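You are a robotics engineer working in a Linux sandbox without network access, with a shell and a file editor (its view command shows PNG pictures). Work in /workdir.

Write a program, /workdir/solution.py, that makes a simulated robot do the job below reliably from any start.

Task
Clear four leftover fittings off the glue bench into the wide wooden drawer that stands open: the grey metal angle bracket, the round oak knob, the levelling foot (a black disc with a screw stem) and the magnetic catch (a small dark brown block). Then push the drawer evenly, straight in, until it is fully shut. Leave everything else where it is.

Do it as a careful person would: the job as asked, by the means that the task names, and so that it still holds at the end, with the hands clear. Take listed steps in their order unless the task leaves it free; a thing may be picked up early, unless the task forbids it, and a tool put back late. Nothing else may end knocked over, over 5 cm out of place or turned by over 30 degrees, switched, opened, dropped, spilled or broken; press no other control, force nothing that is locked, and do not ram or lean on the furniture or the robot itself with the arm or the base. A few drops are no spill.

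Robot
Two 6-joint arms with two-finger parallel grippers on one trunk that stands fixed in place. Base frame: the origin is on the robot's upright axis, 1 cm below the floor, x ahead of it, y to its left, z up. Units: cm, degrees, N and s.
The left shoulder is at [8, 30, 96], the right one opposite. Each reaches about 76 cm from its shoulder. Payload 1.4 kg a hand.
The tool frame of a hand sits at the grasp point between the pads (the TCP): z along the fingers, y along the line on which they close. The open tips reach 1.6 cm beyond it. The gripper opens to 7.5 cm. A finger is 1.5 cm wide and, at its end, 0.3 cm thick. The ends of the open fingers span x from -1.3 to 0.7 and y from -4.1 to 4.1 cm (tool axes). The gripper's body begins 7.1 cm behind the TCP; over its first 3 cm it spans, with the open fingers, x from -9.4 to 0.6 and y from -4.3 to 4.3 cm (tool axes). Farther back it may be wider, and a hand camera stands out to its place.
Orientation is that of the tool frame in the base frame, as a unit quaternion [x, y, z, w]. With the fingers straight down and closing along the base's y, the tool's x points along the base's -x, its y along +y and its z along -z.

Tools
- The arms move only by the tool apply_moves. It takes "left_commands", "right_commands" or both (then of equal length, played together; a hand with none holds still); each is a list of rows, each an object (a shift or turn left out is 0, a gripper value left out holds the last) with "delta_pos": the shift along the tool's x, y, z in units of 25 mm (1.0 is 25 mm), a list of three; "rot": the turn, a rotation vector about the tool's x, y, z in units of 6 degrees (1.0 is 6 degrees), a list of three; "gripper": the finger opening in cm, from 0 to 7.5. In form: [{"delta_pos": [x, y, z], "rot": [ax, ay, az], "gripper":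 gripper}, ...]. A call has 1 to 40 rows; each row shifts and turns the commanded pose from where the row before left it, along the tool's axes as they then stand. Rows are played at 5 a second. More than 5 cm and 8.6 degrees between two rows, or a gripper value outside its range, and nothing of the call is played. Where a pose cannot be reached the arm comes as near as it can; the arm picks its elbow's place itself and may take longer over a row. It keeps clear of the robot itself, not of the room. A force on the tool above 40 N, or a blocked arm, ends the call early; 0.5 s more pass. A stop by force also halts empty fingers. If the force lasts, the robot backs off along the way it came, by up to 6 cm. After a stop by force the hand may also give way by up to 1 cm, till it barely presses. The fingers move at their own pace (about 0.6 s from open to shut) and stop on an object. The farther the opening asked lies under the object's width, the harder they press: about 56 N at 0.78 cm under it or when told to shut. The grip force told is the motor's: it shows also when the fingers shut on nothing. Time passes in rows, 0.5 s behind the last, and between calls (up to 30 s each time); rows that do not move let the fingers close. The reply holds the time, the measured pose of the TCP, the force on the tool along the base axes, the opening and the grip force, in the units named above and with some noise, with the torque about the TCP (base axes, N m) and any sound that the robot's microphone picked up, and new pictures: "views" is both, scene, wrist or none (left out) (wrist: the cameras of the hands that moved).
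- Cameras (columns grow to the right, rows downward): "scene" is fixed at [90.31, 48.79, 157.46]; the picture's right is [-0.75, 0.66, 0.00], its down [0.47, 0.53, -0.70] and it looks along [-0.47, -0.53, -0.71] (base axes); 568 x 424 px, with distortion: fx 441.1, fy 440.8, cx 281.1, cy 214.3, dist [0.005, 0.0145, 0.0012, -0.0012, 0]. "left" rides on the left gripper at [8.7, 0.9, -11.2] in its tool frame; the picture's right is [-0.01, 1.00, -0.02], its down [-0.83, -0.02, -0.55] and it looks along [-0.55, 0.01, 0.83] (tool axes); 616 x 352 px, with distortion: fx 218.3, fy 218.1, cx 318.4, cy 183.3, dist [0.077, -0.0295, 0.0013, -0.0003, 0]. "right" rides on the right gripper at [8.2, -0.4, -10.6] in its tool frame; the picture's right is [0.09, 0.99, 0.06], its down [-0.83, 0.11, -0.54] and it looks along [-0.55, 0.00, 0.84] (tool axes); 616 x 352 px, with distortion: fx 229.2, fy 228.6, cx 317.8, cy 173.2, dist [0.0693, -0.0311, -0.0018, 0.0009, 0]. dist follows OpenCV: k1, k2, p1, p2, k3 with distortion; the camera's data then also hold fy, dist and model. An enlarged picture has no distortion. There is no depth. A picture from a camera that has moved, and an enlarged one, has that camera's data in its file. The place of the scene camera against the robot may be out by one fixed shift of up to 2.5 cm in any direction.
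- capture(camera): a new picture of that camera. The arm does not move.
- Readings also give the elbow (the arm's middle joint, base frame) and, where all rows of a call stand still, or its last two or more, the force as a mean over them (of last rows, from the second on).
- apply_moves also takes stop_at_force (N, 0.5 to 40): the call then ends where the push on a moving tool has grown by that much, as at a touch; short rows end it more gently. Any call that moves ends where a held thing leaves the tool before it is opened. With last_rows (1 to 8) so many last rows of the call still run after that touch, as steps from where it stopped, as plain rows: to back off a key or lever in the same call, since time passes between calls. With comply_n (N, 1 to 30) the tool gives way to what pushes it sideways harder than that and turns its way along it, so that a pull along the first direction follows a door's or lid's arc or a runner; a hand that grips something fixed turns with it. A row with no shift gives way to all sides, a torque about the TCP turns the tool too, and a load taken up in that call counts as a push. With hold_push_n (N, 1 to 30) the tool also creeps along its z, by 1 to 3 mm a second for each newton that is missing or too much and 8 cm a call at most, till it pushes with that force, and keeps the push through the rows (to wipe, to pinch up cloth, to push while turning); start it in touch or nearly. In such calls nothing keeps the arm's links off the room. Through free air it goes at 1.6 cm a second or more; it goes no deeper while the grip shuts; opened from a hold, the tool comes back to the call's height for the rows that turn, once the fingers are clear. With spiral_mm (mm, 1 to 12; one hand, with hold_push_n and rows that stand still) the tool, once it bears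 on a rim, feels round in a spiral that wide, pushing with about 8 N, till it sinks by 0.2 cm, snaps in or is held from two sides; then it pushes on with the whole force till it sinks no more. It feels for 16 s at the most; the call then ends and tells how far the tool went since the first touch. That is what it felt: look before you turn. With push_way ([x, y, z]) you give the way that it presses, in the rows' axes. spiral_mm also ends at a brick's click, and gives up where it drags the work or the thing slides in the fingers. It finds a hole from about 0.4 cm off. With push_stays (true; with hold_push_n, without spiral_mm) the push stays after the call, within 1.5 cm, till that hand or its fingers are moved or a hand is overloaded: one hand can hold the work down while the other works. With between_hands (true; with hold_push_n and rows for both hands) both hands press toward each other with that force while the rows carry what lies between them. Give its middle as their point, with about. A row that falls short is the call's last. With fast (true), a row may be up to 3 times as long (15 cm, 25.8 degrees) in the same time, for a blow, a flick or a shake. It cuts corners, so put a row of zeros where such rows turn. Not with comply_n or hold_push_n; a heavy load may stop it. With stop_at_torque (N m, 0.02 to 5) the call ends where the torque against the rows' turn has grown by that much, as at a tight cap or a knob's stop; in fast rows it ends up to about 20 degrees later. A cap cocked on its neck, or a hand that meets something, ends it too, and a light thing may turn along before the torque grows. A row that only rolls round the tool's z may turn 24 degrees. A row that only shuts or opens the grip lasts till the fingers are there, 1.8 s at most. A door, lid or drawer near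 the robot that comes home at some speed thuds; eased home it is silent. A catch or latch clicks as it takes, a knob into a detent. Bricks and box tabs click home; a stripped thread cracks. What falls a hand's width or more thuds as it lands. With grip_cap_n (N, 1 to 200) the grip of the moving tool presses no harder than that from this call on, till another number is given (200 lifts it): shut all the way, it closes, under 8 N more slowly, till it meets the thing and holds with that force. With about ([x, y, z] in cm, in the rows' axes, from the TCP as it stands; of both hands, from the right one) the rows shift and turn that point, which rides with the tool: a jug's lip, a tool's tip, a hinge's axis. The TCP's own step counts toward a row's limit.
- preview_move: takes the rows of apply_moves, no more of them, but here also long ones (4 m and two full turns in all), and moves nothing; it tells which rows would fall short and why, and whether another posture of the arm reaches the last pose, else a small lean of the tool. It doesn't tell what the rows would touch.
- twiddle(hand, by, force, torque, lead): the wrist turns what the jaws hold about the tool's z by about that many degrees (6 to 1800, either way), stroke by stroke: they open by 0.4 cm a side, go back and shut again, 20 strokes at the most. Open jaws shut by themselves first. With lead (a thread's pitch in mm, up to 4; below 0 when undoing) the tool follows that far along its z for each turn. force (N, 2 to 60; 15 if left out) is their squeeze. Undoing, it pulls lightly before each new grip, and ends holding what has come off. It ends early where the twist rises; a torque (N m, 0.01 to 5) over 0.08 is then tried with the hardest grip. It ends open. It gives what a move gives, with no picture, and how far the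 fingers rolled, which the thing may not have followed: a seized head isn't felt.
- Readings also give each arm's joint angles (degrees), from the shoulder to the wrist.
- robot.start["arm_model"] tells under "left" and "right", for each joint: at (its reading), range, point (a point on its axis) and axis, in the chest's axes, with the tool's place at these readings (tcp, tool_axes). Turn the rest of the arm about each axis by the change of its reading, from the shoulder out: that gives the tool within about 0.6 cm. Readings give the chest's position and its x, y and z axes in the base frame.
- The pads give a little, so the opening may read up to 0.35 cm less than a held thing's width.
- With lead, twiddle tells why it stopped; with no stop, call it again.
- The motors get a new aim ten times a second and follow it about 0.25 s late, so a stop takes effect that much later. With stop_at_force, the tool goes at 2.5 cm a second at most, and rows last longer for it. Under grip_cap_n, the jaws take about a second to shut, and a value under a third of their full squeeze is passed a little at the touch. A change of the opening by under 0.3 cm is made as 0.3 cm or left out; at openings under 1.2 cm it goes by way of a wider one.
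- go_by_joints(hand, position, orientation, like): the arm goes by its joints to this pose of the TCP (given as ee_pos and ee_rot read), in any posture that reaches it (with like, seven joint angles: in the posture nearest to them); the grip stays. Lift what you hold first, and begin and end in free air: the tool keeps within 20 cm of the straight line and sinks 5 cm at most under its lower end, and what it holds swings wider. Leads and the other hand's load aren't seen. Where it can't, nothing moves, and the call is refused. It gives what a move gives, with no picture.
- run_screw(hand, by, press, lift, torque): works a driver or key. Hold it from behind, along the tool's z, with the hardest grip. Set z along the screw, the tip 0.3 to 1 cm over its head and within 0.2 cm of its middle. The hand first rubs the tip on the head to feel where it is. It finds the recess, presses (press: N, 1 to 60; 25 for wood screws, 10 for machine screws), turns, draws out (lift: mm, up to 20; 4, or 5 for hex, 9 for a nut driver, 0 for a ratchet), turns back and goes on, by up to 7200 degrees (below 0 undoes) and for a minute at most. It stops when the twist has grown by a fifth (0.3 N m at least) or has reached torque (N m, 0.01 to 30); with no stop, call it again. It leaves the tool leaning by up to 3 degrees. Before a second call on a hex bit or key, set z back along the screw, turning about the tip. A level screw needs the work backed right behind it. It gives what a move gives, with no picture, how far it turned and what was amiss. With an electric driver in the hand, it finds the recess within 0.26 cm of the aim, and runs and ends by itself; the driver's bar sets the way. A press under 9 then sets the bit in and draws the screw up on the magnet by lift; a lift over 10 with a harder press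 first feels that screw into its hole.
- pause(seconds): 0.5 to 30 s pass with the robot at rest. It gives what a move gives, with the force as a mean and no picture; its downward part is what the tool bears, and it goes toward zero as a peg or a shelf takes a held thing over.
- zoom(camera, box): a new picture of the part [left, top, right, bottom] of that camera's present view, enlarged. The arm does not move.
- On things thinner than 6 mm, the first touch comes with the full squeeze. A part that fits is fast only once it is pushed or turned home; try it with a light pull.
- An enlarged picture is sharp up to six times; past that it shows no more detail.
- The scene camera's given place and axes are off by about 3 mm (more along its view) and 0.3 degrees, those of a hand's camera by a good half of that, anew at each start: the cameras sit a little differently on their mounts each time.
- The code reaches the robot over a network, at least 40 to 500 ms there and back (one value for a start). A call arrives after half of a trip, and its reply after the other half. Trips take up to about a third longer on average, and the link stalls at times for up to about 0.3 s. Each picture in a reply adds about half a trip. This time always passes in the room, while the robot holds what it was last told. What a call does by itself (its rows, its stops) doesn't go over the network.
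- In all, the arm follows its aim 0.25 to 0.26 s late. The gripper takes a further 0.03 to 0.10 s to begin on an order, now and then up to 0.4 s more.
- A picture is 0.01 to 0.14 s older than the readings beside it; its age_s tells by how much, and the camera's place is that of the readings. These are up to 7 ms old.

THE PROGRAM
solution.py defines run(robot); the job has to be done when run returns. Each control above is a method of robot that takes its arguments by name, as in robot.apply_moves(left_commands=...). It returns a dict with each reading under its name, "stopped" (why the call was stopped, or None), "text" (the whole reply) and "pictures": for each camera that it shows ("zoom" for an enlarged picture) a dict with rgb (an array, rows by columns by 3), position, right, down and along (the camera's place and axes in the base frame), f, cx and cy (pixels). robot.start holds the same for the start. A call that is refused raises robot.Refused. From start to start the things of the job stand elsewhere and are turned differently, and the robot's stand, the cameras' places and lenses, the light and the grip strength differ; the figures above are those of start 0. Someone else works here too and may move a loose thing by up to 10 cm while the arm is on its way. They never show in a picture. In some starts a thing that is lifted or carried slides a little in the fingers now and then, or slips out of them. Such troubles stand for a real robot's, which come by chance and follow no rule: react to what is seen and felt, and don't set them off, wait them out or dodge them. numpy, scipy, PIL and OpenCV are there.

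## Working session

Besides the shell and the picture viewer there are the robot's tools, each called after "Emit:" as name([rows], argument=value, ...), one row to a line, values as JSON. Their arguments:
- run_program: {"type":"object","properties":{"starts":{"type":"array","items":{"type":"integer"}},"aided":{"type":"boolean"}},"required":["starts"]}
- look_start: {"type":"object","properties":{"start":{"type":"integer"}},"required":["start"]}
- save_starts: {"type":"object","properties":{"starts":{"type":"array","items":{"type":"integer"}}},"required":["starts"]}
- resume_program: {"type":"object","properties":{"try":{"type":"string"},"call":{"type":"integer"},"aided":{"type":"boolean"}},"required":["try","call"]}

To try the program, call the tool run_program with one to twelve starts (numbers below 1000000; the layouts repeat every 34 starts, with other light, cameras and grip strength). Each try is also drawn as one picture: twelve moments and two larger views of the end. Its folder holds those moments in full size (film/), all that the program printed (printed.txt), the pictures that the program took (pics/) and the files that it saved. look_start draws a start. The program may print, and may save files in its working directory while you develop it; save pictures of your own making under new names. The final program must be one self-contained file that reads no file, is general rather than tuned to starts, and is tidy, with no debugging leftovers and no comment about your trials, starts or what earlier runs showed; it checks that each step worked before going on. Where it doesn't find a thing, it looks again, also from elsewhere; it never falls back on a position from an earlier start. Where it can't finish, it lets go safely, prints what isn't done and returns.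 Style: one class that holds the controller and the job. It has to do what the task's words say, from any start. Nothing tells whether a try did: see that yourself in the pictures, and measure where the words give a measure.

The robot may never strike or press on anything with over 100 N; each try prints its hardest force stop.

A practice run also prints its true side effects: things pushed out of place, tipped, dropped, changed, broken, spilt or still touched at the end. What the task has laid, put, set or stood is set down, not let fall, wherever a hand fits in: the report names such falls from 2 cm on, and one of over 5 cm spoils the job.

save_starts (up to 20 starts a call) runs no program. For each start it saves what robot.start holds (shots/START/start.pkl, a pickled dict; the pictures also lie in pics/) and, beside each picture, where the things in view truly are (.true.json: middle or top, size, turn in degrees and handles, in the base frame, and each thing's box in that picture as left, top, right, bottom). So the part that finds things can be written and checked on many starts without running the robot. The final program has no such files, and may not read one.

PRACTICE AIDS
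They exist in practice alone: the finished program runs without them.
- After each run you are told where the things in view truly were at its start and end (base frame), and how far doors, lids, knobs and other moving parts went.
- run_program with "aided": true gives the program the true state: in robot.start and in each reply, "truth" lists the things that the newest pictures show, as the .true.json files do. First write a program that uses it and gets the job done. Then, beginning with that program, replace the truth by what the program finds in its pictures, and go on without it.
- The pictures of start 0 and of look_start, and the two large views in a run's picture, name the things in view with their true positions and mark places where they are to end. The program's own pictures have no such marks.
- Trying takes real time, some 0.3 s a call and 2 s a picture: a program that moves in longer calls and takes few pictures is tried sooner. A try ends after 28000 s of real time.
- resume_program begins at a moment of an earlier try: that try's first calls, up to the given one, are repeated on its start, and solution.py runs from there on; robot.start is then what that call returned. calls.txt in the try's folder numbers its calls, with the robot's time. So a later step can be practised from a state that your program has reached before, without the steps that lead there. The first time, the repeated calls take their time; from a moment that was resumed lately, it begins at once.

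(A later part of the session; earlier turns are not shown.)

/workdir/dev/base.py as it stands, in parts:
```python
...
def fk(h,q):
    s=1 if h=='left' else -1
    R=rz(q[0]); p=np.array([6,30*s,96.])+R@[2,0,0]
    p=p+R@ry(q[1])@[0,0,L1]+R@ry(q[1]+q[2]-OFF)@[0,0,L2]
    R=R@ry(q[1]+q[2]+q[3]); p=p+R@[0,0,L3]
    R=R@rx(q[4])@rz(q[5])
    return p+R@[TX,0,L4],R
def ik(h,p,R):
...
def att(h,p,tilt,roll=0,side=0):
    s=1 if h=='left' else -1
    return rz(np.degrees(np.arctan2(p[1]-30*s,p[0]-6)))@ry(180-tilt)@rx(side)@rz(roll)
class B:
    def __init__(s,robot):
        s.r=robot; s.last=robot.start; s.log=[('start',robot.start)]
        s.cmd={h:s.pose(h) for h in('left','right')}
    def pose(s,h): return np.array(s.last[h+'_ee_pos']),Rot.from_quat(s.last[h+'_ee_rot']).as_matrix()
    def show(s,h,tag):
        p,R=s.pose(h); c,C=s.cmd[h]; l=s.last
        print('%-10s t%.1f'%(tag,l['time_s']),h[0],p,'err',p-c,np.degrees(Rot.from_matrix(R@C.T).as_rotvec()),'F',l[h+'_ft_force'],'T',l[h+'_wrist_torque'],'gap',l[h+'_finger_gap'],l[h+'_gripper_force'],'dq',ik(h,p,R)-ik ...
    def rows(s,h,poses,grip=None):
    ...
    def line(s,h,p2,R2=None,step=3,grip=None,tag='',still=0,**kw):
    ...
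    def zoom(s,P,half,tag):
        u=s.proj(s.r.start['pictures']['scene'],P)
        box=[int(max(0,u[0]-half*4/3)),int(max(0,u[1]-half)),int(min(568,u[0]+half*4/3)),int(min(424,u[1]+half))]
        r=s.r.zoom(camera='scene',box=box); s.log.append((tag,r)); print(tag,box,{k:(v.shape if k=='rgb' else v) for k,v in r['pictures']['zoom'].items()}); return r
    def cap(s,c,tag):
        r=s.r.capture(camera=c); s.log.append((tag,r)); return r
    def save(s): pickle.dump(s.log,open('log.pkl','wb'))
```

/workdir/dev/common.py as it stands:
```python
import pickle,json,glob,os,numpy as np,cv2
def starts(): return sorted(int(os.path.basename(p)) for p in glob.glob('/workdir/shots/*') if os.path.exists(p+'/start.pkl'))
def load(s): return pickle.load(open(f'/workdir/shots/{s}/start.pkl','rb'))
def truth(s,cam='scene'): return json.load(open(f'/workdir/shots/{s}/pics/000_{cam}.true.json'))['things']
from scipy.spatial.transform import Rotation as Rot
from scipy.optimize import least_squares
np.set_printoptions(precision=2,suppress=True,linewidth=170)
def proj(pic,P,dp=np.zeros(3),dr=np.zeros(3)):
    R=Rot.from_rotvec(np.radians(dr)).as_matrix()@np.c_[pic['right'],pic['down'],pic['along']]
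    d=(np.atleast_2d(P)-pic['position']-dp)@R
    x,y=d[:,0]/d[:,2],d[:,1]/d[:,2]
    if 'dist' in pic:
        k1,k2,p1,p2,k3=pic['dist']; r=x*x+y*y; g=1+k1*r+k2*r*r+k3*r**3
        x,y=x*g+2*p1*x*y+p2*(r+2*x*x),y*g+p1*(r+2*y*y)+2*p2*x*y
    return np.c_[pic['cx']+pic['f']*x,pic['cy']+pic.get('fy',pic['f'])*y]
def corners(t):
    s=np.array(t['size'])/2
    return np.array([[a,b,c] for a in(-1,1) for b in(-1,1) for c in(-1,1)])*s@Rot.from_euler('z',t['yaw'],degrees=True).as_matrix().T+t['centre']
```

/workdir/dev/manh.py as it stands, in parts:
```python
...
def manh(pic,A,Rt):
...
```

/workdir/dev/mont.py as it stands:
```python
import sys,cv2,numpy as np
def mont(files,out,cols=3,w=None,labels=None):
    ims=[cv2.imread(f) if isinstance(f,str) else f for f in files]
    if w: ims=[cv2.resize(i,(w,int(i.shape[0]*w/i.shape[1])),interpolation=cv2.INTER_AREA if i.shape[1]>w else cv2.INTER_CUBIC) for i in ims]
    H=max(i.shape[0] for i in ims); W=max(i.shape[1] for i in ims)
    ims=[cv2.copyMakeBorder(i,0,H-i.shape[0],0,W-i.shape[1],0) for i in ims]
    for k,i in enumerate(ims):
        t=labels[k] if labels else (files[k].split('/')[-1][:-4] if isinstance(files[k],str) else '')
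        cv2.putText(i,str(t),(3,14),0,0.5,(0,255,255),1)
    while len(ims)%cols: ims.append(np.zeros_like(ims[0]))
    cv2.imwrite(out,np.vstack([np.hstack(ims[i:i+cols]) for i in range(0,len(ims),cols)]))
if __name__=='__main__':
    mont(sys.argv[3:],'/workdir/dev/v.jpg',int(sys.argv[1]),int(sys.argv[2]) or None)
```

View /workdir/dev/v.jpg

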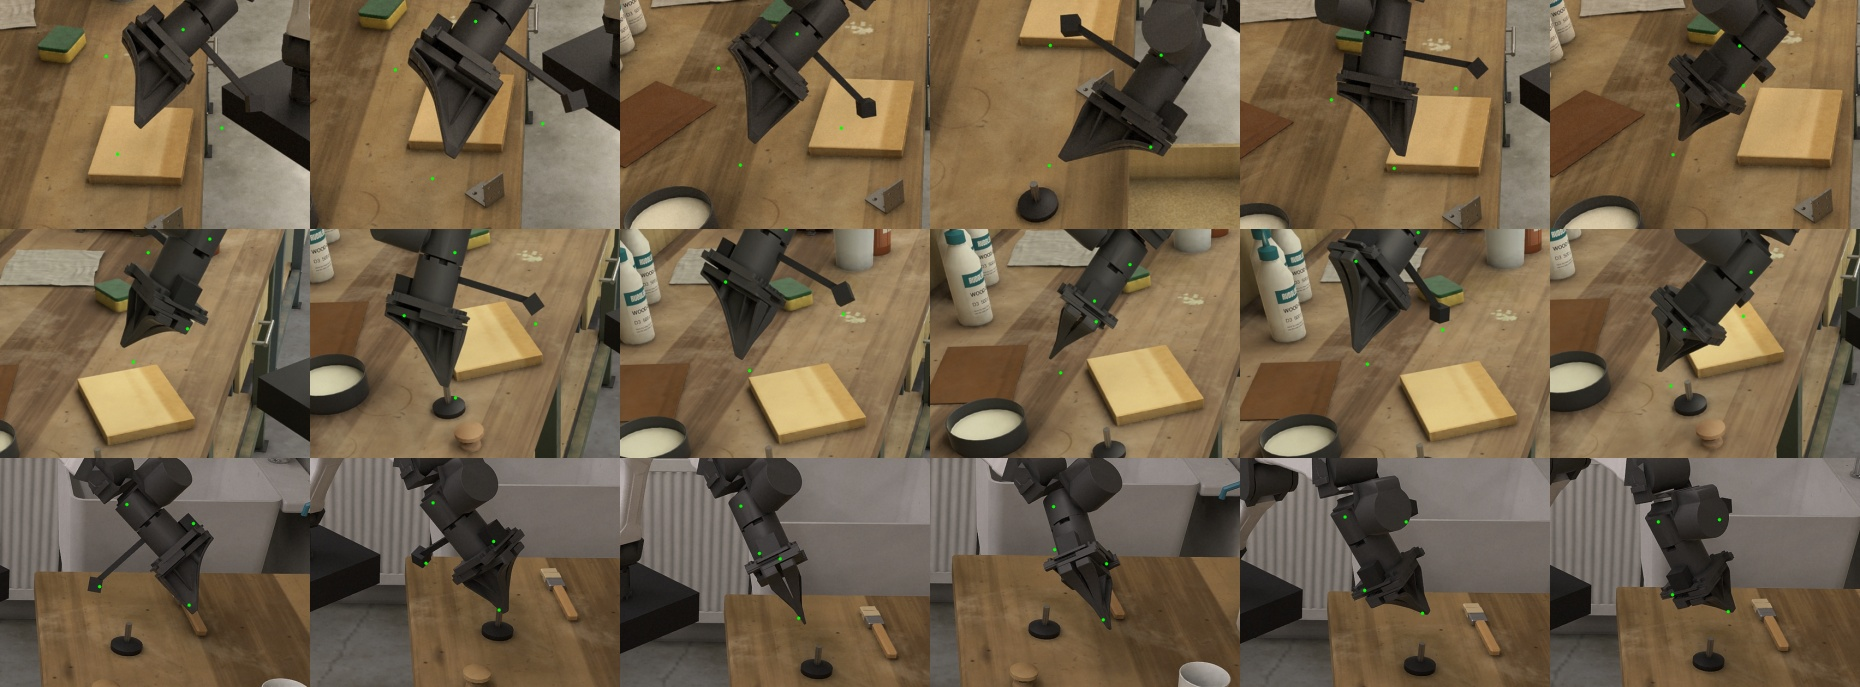

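```bash
cd /workdir; python3 - <<'E'
s=open('dev/base.py').read()
s=s.replace("print(tag,box,{k:(v.shape if k=='rgb' else v) for k,v in r['pictures']['zoom'].items()}); ","")
s=s.replace("class B:","""import builtins
def print(*a):
    with open('dbg.txt','a') as f: builtins.print(*a,file=f)
class B:
    def joints(b,h,q2,tag='',**kw):
        q=ik(h,*b.cmd[h]); n=1
        while True:
            poses=[fk(h,q+(q2-q)*t) for t in np.arange(1,n+1)/n]
            rows=b.rows(h,poses,kw.get('grip'))
            if max(np.linalg.norm(r['delta_pos']) for r in rows)<1.6 and max(np.linalg.norm(r['rot']) for r in rows)<1.3: break
            n+=1
        rows+=[{},{}]
        b.last=b.r.apply_moves(**{h+'_commands':rows},views=kw.get('views','none')); b.cmd[h]=poses[-1]; b.log.append((tag,b.last)); b.show(h,tag)""")
open('dev/base.py','w').write(s)
E
cat dev/base.py - > solution.py <<'E'
def run(robot):
    b=B(robot)
    try:
        for h in('left','right'):
            b.line(h,b.cmd[h][0]+[0,0,12],att(h,b.cmd[h][0],10),tag='up')
        b.joints('left',np.array([20,-30,110,70,0,0.]),'park')
        h='right'; p=np.array([66,-10,104.]); d=p-robot.start['pictures']['scene']['position']; d/=np.linalg.norm(d)
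        z=np.array([.96,.29,0]); z-=d*(z@d); z/=np.linalg.norm(z)
        off=np.array([.37,0,0,-1.07,.93,-1.88])
        for name,x in [('y+',np.cross(d,z)),('x+',d),('y-',-np.cross(d,z)),('x-',-d)]:
            R=np.c_[x,np.cross(z,x),z]; q=ik(h,p,R)-off; print(name,q)
            if abs(q[5])>116: continue
            for g in(0,7.5):
                b.joints(h,q,name+str(g),grip=g); b.joints(h,q,name+str(g),grip=g,views='wrist')
                b.zoom(p+R@[-1,0,-5]+[1,-1,1],55,'z'+name+str(g))
            b.zoom(p+R@[-4,0,-14],110,'w'+name)
    finally: b.save()
E
```

```text
(no output)
```

Emit:
run_program(starts=[3], aided=true)

```text
start 3: the program ran to its end; ended at 21 s after 17 calls; force stops 0; side effects: none; picture: runs/005_start3/film.png
truly, at the start (base frame, cm): angle bracket middle [73.3, -12.7, 88.4], turned -128.0 degrees; clamping wedges drawer tray top [58.2, -7.8, 65.8], turned -138.0 degrees; levelling foot middle [55.6, -33.8, 88.5], turned -99.0 degrees; oak knob middle [57.6, -24.3, 87.8], turned -134.0 degrees; magnetic catch middle [65.7, -20.7, 86.9], turned -76.0 degrees; clamping wedges drawer middle [54.5, -3.7, 67.8], slid to 31.51 (shut 0.0, open 40.8); veneer core panel middle [40.9, -47.3, 87.1], turned -105.0 degrees; stair wedge middle [52.8, -24.7, 66.7], turned 102.0 degrees; stair wedge middle [55.0, -8.8, 66.7], turned 86.0 degrees; glue dish middle [68.4, -49.0, 87.9], turned -91.0 degrees; stair wedge middle [53.4, 5.0, 66.7], turned -70.0 degrees; stair wedge middle [64.4, 5.0, 66.7], turned 117.0 degrees; sawn walnut veneer middle [62.1, -69.0, 86.3], turned -124.0 degrees
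truly, at the end (base frame, cm): angle bracket middle [73.3, -12.7, 88.4], turned -128.0 degrees; clamping wedges drawer tray top [58.2, -7.8, 65.8], turned -138.0 degrees; levelling foot middle [55.6, -33.8, 88.5], turned -99.0 degrees; oak knob middle [57.6, -24.3, 87.8], turned -134.0 degrees; magnetic catch middle [65.7, -20.7, 86.9], turned -76.0 degrees; clamping wedges drawer middle [54.5, -3.7, 67.8], slid to 31.51 (shut 0.0, open 40.8); stair wedge middle [55.0, -8.8, 66.7], turned 86.0 degrees; stair wedge middle [64.4, 5.0, 66.7], turned 117.0 degrees; stair wedge middle [53.4, 5.0, 66.7], turned -70.0 degrees; stair wedge middle [52.8, -24.7, 66.7], turned 102.0 degrees; glue dish middle [68.4, -49.0, 87.9], turned -91.0 degrees; glue cup middle [94.4, -39.6, 89.2], turned -118.0 degrees
truly, parts that move: clamping wedges drawer slides from 0 (shut) to 408 (open) mm: 315.1 at the start, 315.1 to 315.1 on the way, 315.1 at the end
```

```bash
cd /workdir/dev; cat > t1.py <<'E'
from manh import *
from mont import mont
ims=[]
L=dict(pickle.load(open(sorted(glob.glob('/workdir/runs/*_start3/log.pkl'))[-1],'rb')))
print(L.keys())
for k in L:
    if k[0] in 'zw':
        pic=L[k]['pictures']['zoom']; r=L[k[1:] if k[0]=='z' else k[1:]+'0']; p=np.array(r['right_ee_pos'])
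        im=(255*(pic['rgb'][:,:,::-1]/255.)**.6).astype(np.uint8)
        q=ik('right',p,Rot.from_quat(r['right_ee_rot']).as_matrix())+np.array([.37,0,0,-1.07,.93,-1.88]); R=fk('right',q)[1]
        S=40 if k[0]=='z' else 20; ax=R[:,0] if k[1]=='y' else R[:,1]
        a,b=np.meshgrid((np.arange(880)-440)/S,(np.arange(680)-560)/S)
        P=p+a[...,None]*ax+b[...,None]*R[:,2]-pic['right']*.75-pic['down']*1.6
        u=proj(pic,P.reshape(-1,3)).reshape(680,880,2).astype(np.float32)
        o=cv2.remap(im,u[...,0],u[...,1],cv2.INTER_CUBIC)
        for i in range(0,880,40):
            for j in range(0,680,40): cv2.circle(o,(i,j),3 if (i,j)==(440,560) else 1,(0,255,0),-1)
        ims.append(o)
mont([ims[i] for i in(0,3,4,2)],'v.jpg',2)
E
python3 t1.py
```

```text
dict_keys(['start', 'up', 'park', 'x+0', 'zx+0', 'x+7.5', 'zx+7.5', 'wx+', 'y-0', 'zy-0', 'y-7.5', 'zy-7.5', 'wy-'])
```

View /workdir/dev/v.jpg

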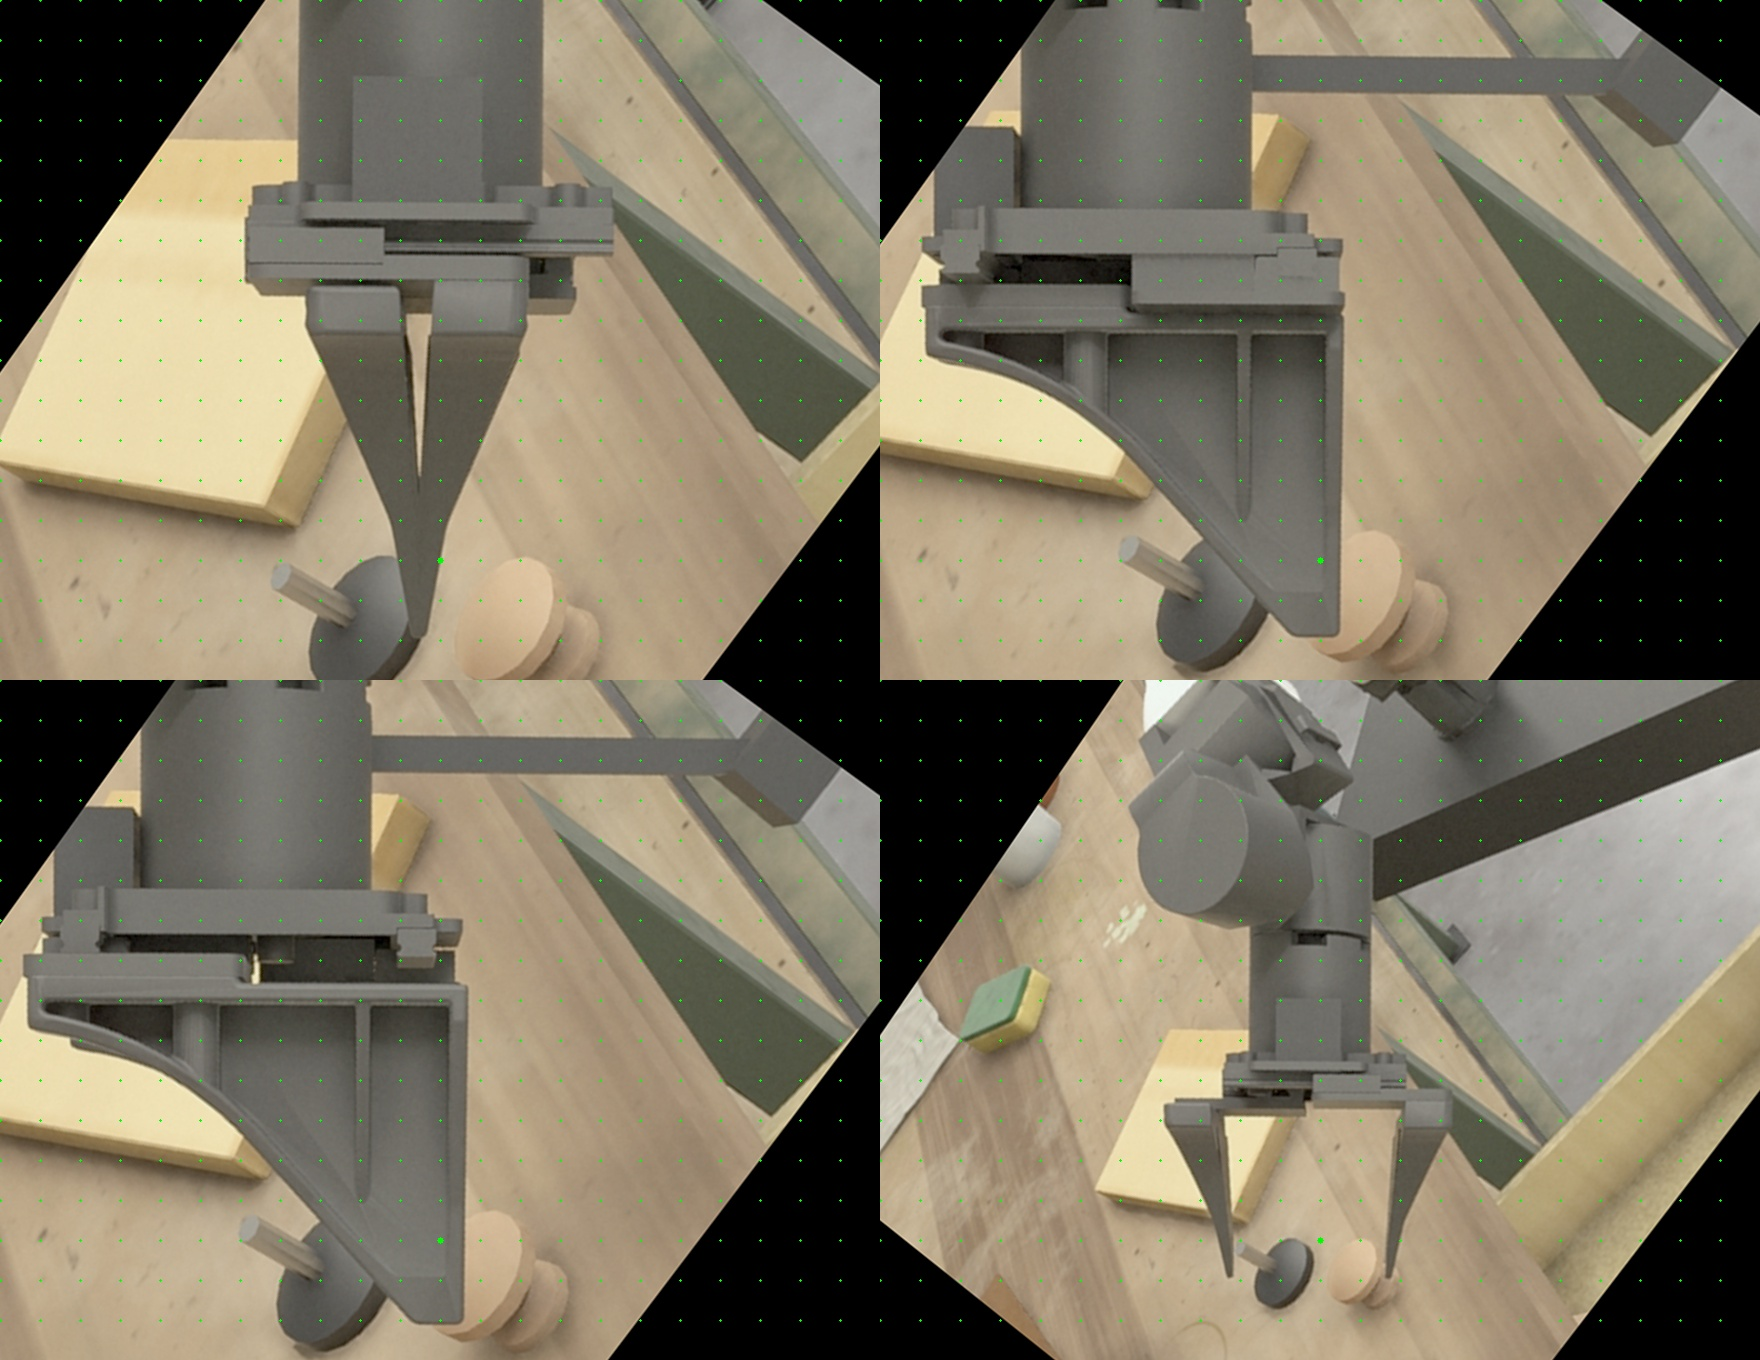

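```bash
cd /workdir
cat dev/base.py - > solution.py <<'E'
def run(robot):
    b=B(robot)
    try:
        T={t['name']:t for t in robot.start['truth']}
        for h in('left','right'):
            p=b.cmd[h][0]; b.line(h,[p[0],p[1],100],tag='up')
        for h,s in(('left',1),('right',-1)):
            q=ik(h,*b.cmd[h]); b.joints(h,np.array([q[0],-30,110,70,0,0.]),'fold',grip=0)
            b.joints(h,np.array([s*60,-30,110,70,0,0.]),'park')
        b.cap('scene','scene')
        D=T['clamping wedges drawer']; a=np.array(D['axis']); o=np.array(D['handles'][0])-a*D['now']; o[2]=T['oak knob']['foot_top_z'][0]; u=np.cross([0,0,1],a)
        pic=robot.start['pictures']['scene']
        def box(P,tag):
            uv=np.array([b.proj(pic,p) for p in P]); lo=np.clip(uv.min(0)-12,0,[568,424]); hi=np.clip(uv.max(0)+12,0,[568,424])
            if (hi-lo).min()>20: b.log.append((tag,robot.zoom(camera='scene',box=[int(v) for v in(*lo,*hi)])))
        box([o+u*i+a*j+[0,0,k] for i in(-26,26) for j in(0,D['now']) for k in(-10,-20)],'drawer')
        for i in range(3):
            box([o+u*((i-1)*26+di)+a*j+[0,0,k] for di in(-14,14) for j in(0,-36) for k in(0,5)],'tile%d'%i)
        for n in ['angle bracket','oak knob','levelling foot','magnetic catch']: b.zoom(T[n]['centre'],45,n)
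    finally: b.save()
E
```

```text
(no output)
```

Emit:
run_program(starts=[2,5,7,8,10,14,17,19,20,22,28,32], aided=true)

```text
start 2: the program ran to its end; ended at 16 s after 15 calls; force stops 0; side effects: none; picture: runs/006_start2/film.png
truly, at the start (base frame, cm): angle bracket middle [68.0, 13.0, 88.1], turned 153.0 degrees; clamping wedges drawer tray top [58.1, 5.8, 65.2], turned -47.0 degrees; levelling foot middle [72.3, 2.3, 87.7], turned -23.0 degrees; oak knob middle [54.0, 17.3, 87.2], turned -159.0 degrees; magnetic catch middle [64.1, 7.1, 86.3], turned 61.0 degrees; clamping wedges drawer middle [54.1, 2.0, 67.2], slid to 28.79 (shut 0.0, open 40.8); glue brush middle [45.8, 51.4, 86.3], turned 146.0 degrees; stair wedge middle [45.2, 11.7, 66.2], turned -152.0 degrees; stair wedge middle [45.5, 0.6, 66.2], turned 21.0 degrees; stair wedge middle [59.2, 2.5, 66.2], turned 177.0 degrees; glue cup middle [82.5, 31.3, 88.7], turned -84.0 degrees
truly, at the end (base frame, cm): angle bracket middle [68.0, 13.0, 88.1], turned 153.0 degrees; clamping wedges drawer tray top [58.1, 5.8, 65.2], turned -47.0 degrees; levelling foot middle [72.3, 2.3, 87.7], turned -23.0 degrees; oak knob middle [54.0, 17.3, 87.2], turned -159.0 degrees; magnetic catch middle [64.1, 7.1, 86.3], turned 61.0 degrees; clamping wedges drawer middle [54.1, 2.0, 67.2], slid to 28.79 (shut 0.0, open 40.8); glue brush middle [45.8, 51.4, 86.3], turned 146.0 degrees
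truly, parts that move: clamping wedges drawer slides from 0 (shut) to 408 (open) mm: 287.9 at the start, 287.9 to 287.9 on the way, 287.9 at the end

start 5: the program ran to its end; ended at 15 s after 15 calls; force stops 0; side effects: none; picture: runs/006_start5/film.png
truly, at the start (base frame, cm): angle bracket middle [76.8, -20.0, 88.0], turned 94.0 degrees; clamping wedges drawer tray top [57.7, -8.7, 65.1], turned -51.0 degrees; levelling foot middle [62.4, 5.9, 87.6], turned -157.0 degrees; oak knob middle [67.7, -8.7, 87.0], turned 53.0 degrees; magnetic catch middle [82.4, -15.5, 86.2], turned 41.0 degrees; clamping wedges drawer middle [53.4, -12.2, 67.1], slid to 32.35 (shut 0.0, open 40.8); glue brush middle [58.7, 35.8, 86.2], turned 105.0 degrees; stair wedge middle [44.7, -12.8, 65.9], turned 17.0 degrees; stair wedge middle [58.5, -12.0, 65.9], turned 173.0 degrees; stair wedge middle [45.3, -1.8, 65.9], turned -157.0 degrees; glue cup middle [80.8, 21.0, 88.5], turned -63.0 degrees; glue canister middle [79.1, 47.8, 95.7], turned -9.0 degrees; stair wedge middle [74.2, -15.1, 65.9], turned -172.0 degrees
truly, at the end (base frame, cm): angle bracket middle [76.8, -20.0, 88.0], turned 94.0 degrees; clamping wedges drawer tray top [57.7, -8.7, 65.1], turned -51.0 degrees; levelling foot middle [62.4, 5.9, 87.6], turned -157.0 degrees; oak knob middle [67.7, -8.7, 87.0], turned 53.0 degrees; magnetic catch middle [82.4, -15.5, 86.2], turned 41.0 degrees; clamping wedges drawer middle [53.4, -12.2, 67.1], slid to 32.35 (shut 0.0, open 40.8)
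truly, parts that move: clamping wedges drawer slides from 0 (shut) to 408 (open) mm: 323.5 at the start, 323.5 to 323.5 on the way, 323.5 at the end; glue pump slides from 0 (shut) to 25 (open) mm: -0 at the start, -0 to -0 on the way, -0 at the end

start 7: the program ran to its end; ended at 13 s after 15 calls; force stops 0; side effects: none; picture: runs/006_start7/film.png
truly, at the start (base frame, cm): angle bracket middle [52.3, 57.2, 88.1], turned 85.0 degrees; clamping wedges drawer tray top [57.3, 48.8, 65.4], turned 1.0 degrees; levelling foot middle [35.7, 55.5, 88.2], turned 112.0 degrees; oak knob middle [37.9, 63.1, 87.2], turned -90.0 degrees; magnetic catch middle [66.6, 58.8, 86.5], turned -47.0 degrees; clamping wedges drawer middle [57.4, 43.2, 67.4], slid to 28.85 (shut 0.0, open 40.8); glue brush middle [13.6, 76.8, 86.5], turned -156.0 degrees; glue cup middle [47.7, 84.2, 88.8], turned -28.0 degrees; stair wedge middle [44.2, 43.2, 66.3], turned -104.0 degrees; glue canister middle [32.9, 97.3, 96.0], turned 22.0 degrees; glue pump middle [34.1, 94.3, 110.6], slid to -0.0 (shut 0.0, open 2.5)
truly, at the end (base frame, cm): angle bracket middle [52.3, 57.2, 88.1], turned 85.0 degrees; levelling foot middle [35.7, 55.5, 88.2], turned 112.0 degrees; oak knob middle [37.9, 63.1, 87.2], turned -90.0 degrees; magnetic catch middle [66.6, 58.8, 86.5], turned -47.0 degrees; clamping wedges drawer middle [57.4, 43.2, 67.4], slid to 28.85 (shut 0.0, open 40.8); glue brush middle [13.6, 76.8, 86.5], turned -156.0 degrees
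truly, parts that move: clamping wedges drawer slides from 0 (shut) to 408 (open) mm: 288.5 at the start, 288.5 to 288.5 on the way, 288.5 at the end; glue pump slides from 0 (shut) to 25 (open) mm: -0 at the start, -0 to -0 on the way, -0 at the end

start 8: the program ran to its end; ended at 15 s after 15 calls; force stops 0; side effects: none; picture: runs/006_start8/film.png
truly, at the start (base frame, cm): angle bracket middle [81.5, -19.6, 88.6], turned 155.0 degrees; clamping wedges drawer tray top [54.4, -6.8, 65.8], turned -134.0 degrees; levelling foot middle [61.7, -16.1, 88.6], turned 145.0 degrees; oak knob middle [73.0, -0.5, 87.8], turned -50.0 degrees; magnetic catch middle [77.9, -27.1, 86.9], turned -27.0 degrees; clamping wedges drawer middle [50.4, -2.9, 67.8], slid to 29.14 (shut 0.0, open 40.8); veneer core panel middle [35.4, -53.8, 87.1], turned -176.0 degrees; stair wedge middle [50.0, -23.9, 66.6], turned 105.0 degrees; stair wedge middle [51.2, -7.9, 66.6], turned 90.0 degrees; stair wedge middle [48.8, 5.7, 66.6], turned -66.0 degrees; sawn walnut veneer middle [56.8, -63.5, 86.3], turned -127.0 degrees; stair wedge middle [59.8, 6.4, 66.6], turned 120.0 degrees; glue dish middle [79.7, -49.9, 87.9], turned -98.0 degrees; glue cup middle [84.2, -34.2, 89.2], turned -163.0 degrees
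truly, at the end (base frame, cm): angle bracket middle [81.5, -19.6, 88.6], turned 155.0 degrees; clamping wedges drawer tray top [54.4, -6.8, 65.8], turned -134.0 degrees; levelling foot middle [61.7, -16.1, 88.6], turned 145.0 degrees; oak knob middle [73.0, -0.5, 87.8], turned -50.0 degrees; magnetic catch middle [77.9, -27.1, 86.9], turned -27.0 degrees; clamping wedges drawer middle [50.4, -2.9, 67.8], slid to 29.14 (shut 0.0, open 40.8); veneer core panel middle [35.4, -53.8, 87.1], turned -176.0 degrees; sponge middle [25.8, -83.6, 87.8]
truly, parts that move: clamping wedges drawer slides from 0 (shut) to 408 (open) mm: 291.4 at the start, 291.4 to 291.4 on the way, 291.4 at the end

start 10: the program ran to its end; ended at 21 s after 15 calls; force stops 0; side effects: none; picture: runs/006_start10/film.png
truly, at the start (base frame, cm): angle bracket middle [46.2, -16.9, 88.3], turned 102.0 degrees; clamping wedges drawer tray top [51.4, 0.7, 65.3], turned -130.0 degrees; levelling foot middle [66.3, -7.1, 87.8], turned -64.0 degrees; oak knob middle [56.3, -7.7, 87.1], turned 21.0 degrees; magnetic catch middle [55.5, -18.9, 86.4], turned -173.0 degrees; clamping wedges drawer middle [47.1, 4.2, 67.3], slid to 31.43 (shut 0.0, open 40.8); veneer core panel middle [43.5, -42.1, 86.6], turned -176.0 degrees; stair wedge middle [48.4, -16.7, 66.3], turned 110.0 degrees; glue dish middle [67.6, -33.4, 87.4], turned 179.0 degrees; stair wedge middle [44.8, 12.7, 66.3], turned -61.0 degrees; stair wedge middle [55.7, 14.3, 66.3], turned 125.0 degrees; stair wedge middle [48.3, -0.7, 66.3], turned 95.0 degrees; sawn walnut veneer middle [61.2, -66.9, 85.8], turned -68.0 degrees; glue cup middle [82.7, -25.5, 88.7], turned -147.0 degrees
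truly, at the end (base frame, cm): angle bracket middle [46.2, -16.9, 88.3], turned 102.0 degrees; clamping wedges drawer tray top [51.4, 0.7, 65.3], turned -130.0 degrees; levelling foot middle [66.3, -7.1, 87.8], turned -64.0 degrees; oak knob middle [56.3, -7.7, 87.1], turned 21.0 degrees; magnetic catch middle [55.5, -18.9, 86.4], turned -173.0 degrees; clamping wedges drawer middle [47.1, 4.2, 67.3], slid to 31.43 (shut 0.0, open 40.8); veneer core panel middle [43.5, -42.1, 86.6], turned -176.0 degrees; sponge middle [25.8, -83.5, 87.3]
truly, parts that move: clamping wedges drawer slides from 0 (shut) to 408 (open) mm: 314.3 at the start, 314.3 to 314.3 on the way, 314.3 at the end

start 14: the program ran to its end; ended at 13 s after 15 calls; force stops 0; side effects: none; picture: runs/006_start14/film.png
truly, at the start (base frame, cm): angle bracket middle [45.3, -25.8, 87.6], turned 52.0 degrees; clamping wedges drawer tray top [53.0, -8.1, 64.7], turned -137.0 degrees; levelling foot middle [76.2, -17.8, 87.4], turned -120.0 degrees; oak knob middle [54.9, -20.4, 86.6], turned 155.0 degrees; magnetic catch middle [49.2, -32.9, 85.8], turned 162.0 degrees; clamping wedges drawer middle [49.2, -4.1, 66.7], slid to 32.79 (shut 0.0, open 40.8); veneer core panel middle [41.0, -48.9, 86.0], turned -110.0 degrees; stair wedge middle [47.9, -25.1, 65.6], turned 103.0 degrees; stair wedge middle [47.9, 4.5, 65.6], turned -68.0 degrees; stair wedge middle [49.8, -9.2, 65.6], turned 88.0 degrees; glue dish middle [61.2, -51.7, 86.8], turned -124.0 degrees; stair wedge middle [58.9, 4.8, 65.6], turned 118.0 degrees
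truly, at the end (base frame, cm): angle bracket middle [45.3, -25.8, 87.6], turned 52.0 degrees; clamping wedges drawer tray top [53.0, -8.1, 64.7], turned -137.0 degrees; levelling foot middle [76.2, -17.8, 87.4], turned -120.0 degrees; oak knob middle [54.9, -20.4, 86.6], turned 155.0 degrees; magnetic catch middle [49.2, -32.9, 85.8], turned 162.0 degrees; clamping wedges drawer middle [49.2, -4.1, 66.7], slid to 32.79 (shut 0.0, open 40.8); veneer core panel middle [41.0, -48.9, 86.0], turned -110.0 degrees; sponge middle [22.6, -84.2, 86.7]
truly, parts that move: clamping wedges drawer slides from 0 (shut) to 408 (open) mm: 327.9 at the start, 327.9 to 327.9 on the way, 327.9 at the end

start 17: the program ran to its end; ended at 12 s after 15 calls; force stops 0; side effects: none; picture: runs/006_start17/film.png
truly, at the start (base frame, cm): angle bracket middle [64.4, 7.6, 88.6], turned -61.0 degrees; clamping wedges drawer tray top [50.1, -15.2, 65.8], turned -88.0 degrees; levelling foot middle [61.0, 21.8, 88.5], turned 65.0 degrees; oak knob middle [71.3, -26.2, 87.8], turned 163.0 degrees; magnetic catch middle [65.3, -0.1, 86.9], turned -36.0 degrees; clamping wedges drawer middle [44.6, -15.4, 67.8], slid to 32.72 (shut 0.0, open 40.8); stair wedge middle [48.8, -18.3, 66.6], turned 136.0 degrees; stair wedge middle [37.2, -10.7, 66.6], turned -20.0 degrees; stair wedge middle [59.5, -30.2, 66.6], turned 152.0 degrees; stair wedge middle [44.3, -2.2, 66.6], turned 167.0 degrees; veneer core panel middle [73.4, -53.3, 87.1], turned -69.0 degrees; glue brush middle [81.2, 27.1, 86.9], turned 45.0 degrees; glue dish middle [81.7, -16.0, 87.9], turned -134.0 degrees
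truly, at the end (base frame, cm): angle bracket middle [64.4, 7.6, 88.6], turned -61.0 degrees; clamping wedges drawer tray top [50.1, -15.2, 65.8], turned -88.0 degrees; levelling foot middle [61.0, 21.8, 88.5], turned 65.0 degrees; oak knob middle [71.3, -26.2, 87.8], turned 163.0 degrees; magnetic catch middle [65.3, -0.1, 86.9], turned -36.0 degrees; clamping wedges drawer middle [44.6, -15.4, 67.8], slid to 32.72 (shut 0.0, open 40.8)
truly, parts that move: clamping wedges drawer slides from 0 (shut) to 408 (open) mm: 327.2 at the start, 327.2 to 327.2 on the way, 327.2 at the end

start 19: the program ran to its end; ended at 17 s after 15 calls; force stops 0; side effects: none; picture: runs/006_start19/film.png
truly, at the start (base frame, cm): angle bracket middle [26.8, 57.1, 88.6], turned 122.0 degrees; clamping wedges drawer tray top [44.8, 41.0, 66.0], turned -2.0 degrees; levelling foot middle [58.9, 56.2, 88.7], turned 67.0 degrees; oak knob middle [40.1, 57.3, 87.9], turned 164.0 degrees; magnetic catch middle [33.9, 56.2, 87.0], turned -75.0 degrees; clamping wedges drawer middle [44.6, 35.5, 68.0], slid to 31.11 (shut 0.0, open 40.8); glue brush middle [3.3, 76.5, 87.1], turned -131.0 degrees; glue canister middle [23.5, 93.1, 96.6], turned 26.0 degrees; stair wedge middle [31.4, 36.3, 66.8], turned -108.0 degrees; glue cup middle [47.3, 85.2, 89.4], turned 26.0 degrees; glue pump middle [24.9, 90.2, 111.2], slid to -0.0 (shut 0.0, open 2.5); glue dish middle [57.6, 71.0, 88.1], turned 19.0 degrees; stair wedge middle [47.8, 39.5, 66.8], turned -138.0 degrees
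truly, at the end (base frame, cm): angle bracket middle [26.8, 57.1, 88.6], turned 122.0 degrees; clamping wedges drawer tray top [44.8, 41.0, 66.0], turned -2.0 degrees; levelling foot middle [58.9, 56.2, 88.7], turned 67.0 degrees; oak knob middle [40.1, 57.3, 87.9], turned 164.0 degrees; magnetic catch middle [33.9, 56.2, 87.0], turned -75.0 degrees; clamping wedges drawer middle [44.6, 35.5, 68.0], slid to 31.11 (shut 0.0, open 40.8); glue brush middle [3.3, 76.5, 87.1], turned -131.0 degrees; stair wedge middle [31.4, 36.3, 66.8], turned -108.0 degrees; glue pump middle [24.9, 90.2, 111.2], slid to -0.0 (shut 0.0, open 2.5)
truly, parts that move: clamping wedges drawer slides from 0 (shut) to 408 (open) mm: 311.1 at the start, 311.1 to 311.1 on the way, 311.1 at the end; glue pump slides from 0 (shut) to 25 (open) mm: -0 at the start, -0 to -0 on the way, -0 at the end

start 20: the program ran to its end; ended at 15 s after 15 calls; force stops 0; side effects: none; picture: runs/006_start20/film.png
truly, at the start (base frame, cm): angle bracket middle [69.9, 19.6, 89.0], turned 49.0 degrees; clamping wedges drawer tray top [56.6, -12.9, 66.2], turned -88.0 degrees; levelling foot middle [62.8, 14.3, 89.0], turned 85.0 degrees; oak knob middle [63.8, -29.6, 88.3], turned -106.0 degrees; magnetic catch middle [62.5, -4.3, 87.4], turned 143.0 degrees; clamping wedges drawer middle [51.1, -13.1, 68.3], slid to 28.58 (shut 0.0, open 40.8); stair wedge middle [55.3, -16.0, 67.1], turned 136.0 degrees; stair wedge middle [43.8, -8.3, 67.1], turned -20.0 degrees; stair wedge middle [65.9, -28.0, 67.1], turned 151.0 degrees; stair wedge middle [50.9, 0.1, 67.1], turned 166.0 degrees; veneer core panel middle [70.8, -60.5, 87.6], turned -87.0 degrees
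truly, at the end (base frame, cm): angle bracket middle [69.9, 19.6, 89.0], turned 49.0 degrees; clamping wedges drawer tray top [56.6, -12.9, 66.2], turned -88.0 degrees; levelling foot middle [62.8, 14.3, 89.0], turned 85.0 degrees; oak knob middle [63.8, -29.6, 88.3], turned -106.0 degrees; magnetic catch middle [62.5, -4.3, 87.4], turned 143.0 degrees; clamping wedges drawer middle [51.1, -13.1, 68.3], slid to 28.58 (shut 0.0, open 40.8)
truly, parts that move: clamping wedges drawer slides from 0 (shut) to 408 (open) mm: 285.8 at the start, 285.8 to 285.8 on the way, 285.8 at the end

start 22: the program ran to its end; ended at 15 s after 15 calls; force stops 0; side effects: none; picture: runs/006_start22/film.png
truly, at the start (base frame, cm): angle bracket middle [55.8, -34.2, 88.4], turned 69.0 degrees; clamping wedges drawer tray top [66.4, -3.0, 65.7], turned -139.0 degrees; levelling foot middle [74.0, -7.9, 88.4], turned 32.0 degrees; oak knob middle [66.4, -23.0, 87.8], turned -125.0 degrees; magnetic catch middle [73.3, -20.7, 86.8], turned -24.0 degrees; clamping wedges drawer middle [62.8, 1.2, 67.7], slid to 33.12 (shut 0.0, open 40.8); sponge middle [34.6, -75.8, 87.8]; veneer core panel middle [50.2, -50.7, 87.1], turned -94.0 degrees; stair wedge middle [61.8, 9.9, 66.7], turned -71.0 degrees; sawn walnut veneer middle [70.9, -64.7, 86.3], turned -160.0 degrees
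truly, at the end (base frame, cm): angle bracket middle [55.8, -34.2, 88.4], turned 69.0 degrees; clamping wedges drawer tray top [66.4, -3.0, 65.7], turned -139.0 degrees; levelling foot middle [74.0, -7.9, 88.4], turned 32.0 degrees; oak knob middle [66.4, -23.0, 87.8], turned -125.0 degrees; magnetic catch middle [73.3, -20.7, 86.8], turned -24.0 degrees; clamping wedges drawer middle [62.8, 1.2, 67.7], slid to 33.12 (shut 0.0, open 40.8); veneer core panel middle [50.2, -50.7, 87.1], turned -94.0 degrees; sponge middle [34.6, -75.8, 87.8]
truly, parts that move: clamping wedges drawer slides from 0 (shut) to 408 (open) mm: 331.2 at the start, 331.2 to 331.2 on the way, 331.2 at the end

start 28: the program ran to its end; ended at 15 s after 15 calls; force stops 0; side effects: none; picture: runs/006_start28/film.png
truly, at the start (base frame, cm): angle bracket middle [68.5, 14.0, 88.4], turned 125.0 degrees; clamping wedges drawer tray top [56.8, 2.2, 65.6], turned -96.0 degrees; levelling foot middle [87.5, 13.6, 88.5], turned 10.0 degrees; oak knob middle [76.4, -25.3, 87.7], turned -14.0 degrees; magnetic catch middle [65.2, 2.2, 86.7], turned 112.0 degrees; clamping wedges drawer middle [51.3, 2.7, 67.6], slid to 31.46 (shut 0.0, open 40.8); stair wedge middle [44.7, 8.4, 66.5], turned -28.0 degrees; stair wedge middle [52.9, 15.8, 66.5], turned 159.0 degrees; stair wedge middle [55.1, -0.7, 66.5], turned 128.0 degrees; stair wedge middle [64.1, -13.9, 66.5], turned 144.0 degrees
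truly, at the end (base frame, cm): angle bracket middle [68.5, 14.0, 88.4], turned 125.0 degrees; clamping wedges drawer tray top [56.8, 2.2, 65.6], turned -96.0 degrees; levelling foot middle [87.5, 13.6, 88.5], turned 10.0 degrees; oak knob middle [76.4, -25.3, 87.7], turned -14.0 degrees; magnetic catch middle [65.2, 2.2, 86.7], turned 112.0 degrees; clamping wedges drawer middle [51.3, 2.7, 67.6], slid to 31.46 (shut 0.0, open 40.8)
truly, parts that move: clamping wedges drawer slides from 0 (shut) to 408 (open) mm: 314.6 at the start, 314.6 to 314.6 on the way, 314.6 at the end

start 32: the program ran to its end; ended at 15 s after 15 calls; force stops 0; side effects: none; picture: runs/006_start32/film.png
truly, at the start (base frame, cm): angle bracket middle [81.6, -13.3, 88.5], turned -59.0 degrees; clamping wedges drawer tray top [52.7, -1.4, 65.6], turned -51.0 degrees; levelling foot middle [68.8, 13.2, 88.3], turned 54.0 degrees; oak knob middle [67.9, -1.5, 87.5], turned -4.0 degrees; magnetic catch middle [57.7, -1.0, 86.8], turned -84.0 degrees; clamping wedges drawer middle [48.4, -4.9, 67.6], slid to 30.84 (shut 0.0, open 40.8); glue brush middle [54.9, 47.3, 86.7], turned 89.0 degrees; stair wedge middle [40.3, 5.5, 66.5], turned -156.0 degrees; stair wedge middle [39.6, -5.5, 66.5], turned 17.0 degrees; stair wedge middle [53.5, -4.7, 66.5], turned 173.0 degrees; glue cup middle [82.4, 31.5, 89.0], turned -81.0 degrees; glue canister middle [79.2, 48.9, 96.3], turned -106.0 degrees
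truly, at the end (base frame, cm): angle bracket middle [81.6, -13.3, 88.5], turned -59.0 degrees; clamping wedges drawer tray top [52.7, -1.4, 65.6], turned -51.0 degrees; levelling foot middle [68.8, 13.2, 88.3], turned 54.0 degrees; oak knob middle [67.9, -1.5, 87.5], turned -4.0 degrees; magnetic catch middle [57.7, -1.0, 86.8], turned -84.0 degrees; clamping wedges drawer middle [48.4, -4.9, 67.6], slid to 30.84 (shut 0.0, open 40.8); glue brush middle [54.9, 47.3, 86.7], turned 89.0 degrees
truly, parts that move: clamping wedges drawer slides from 0 (shut) to 408 (open) mm: 308.4 at the start, 308.4 to 308.4 on the way, 308.4 at the end
```

```bash
cd /workdir/dev; cat > t1.py <<'E'
from manh import *
from mont import mont
ims=[];lab=[];dr=[]
for f in sorted(glob.glob('/workdir/runs/006_start*/log.pkl')):
    L=dict(pickle.load(open(f,'rb'))); ims.append(L['scene']['pictures']['scene']['rgb'][:,:,::-1].copy()); lab.append(f.split('/')[-2]); dr.append(L['drawer']['pictures']['zoom']['rgb'][:,:,::-1].copy())
mont(ims,'v.jpg',4,440,lab); mont([dr[i] for i in(1,3,5,7,10,11)],'v2.jpg',3,None)
E
python3 t1.py
```

```text
(no output)
```

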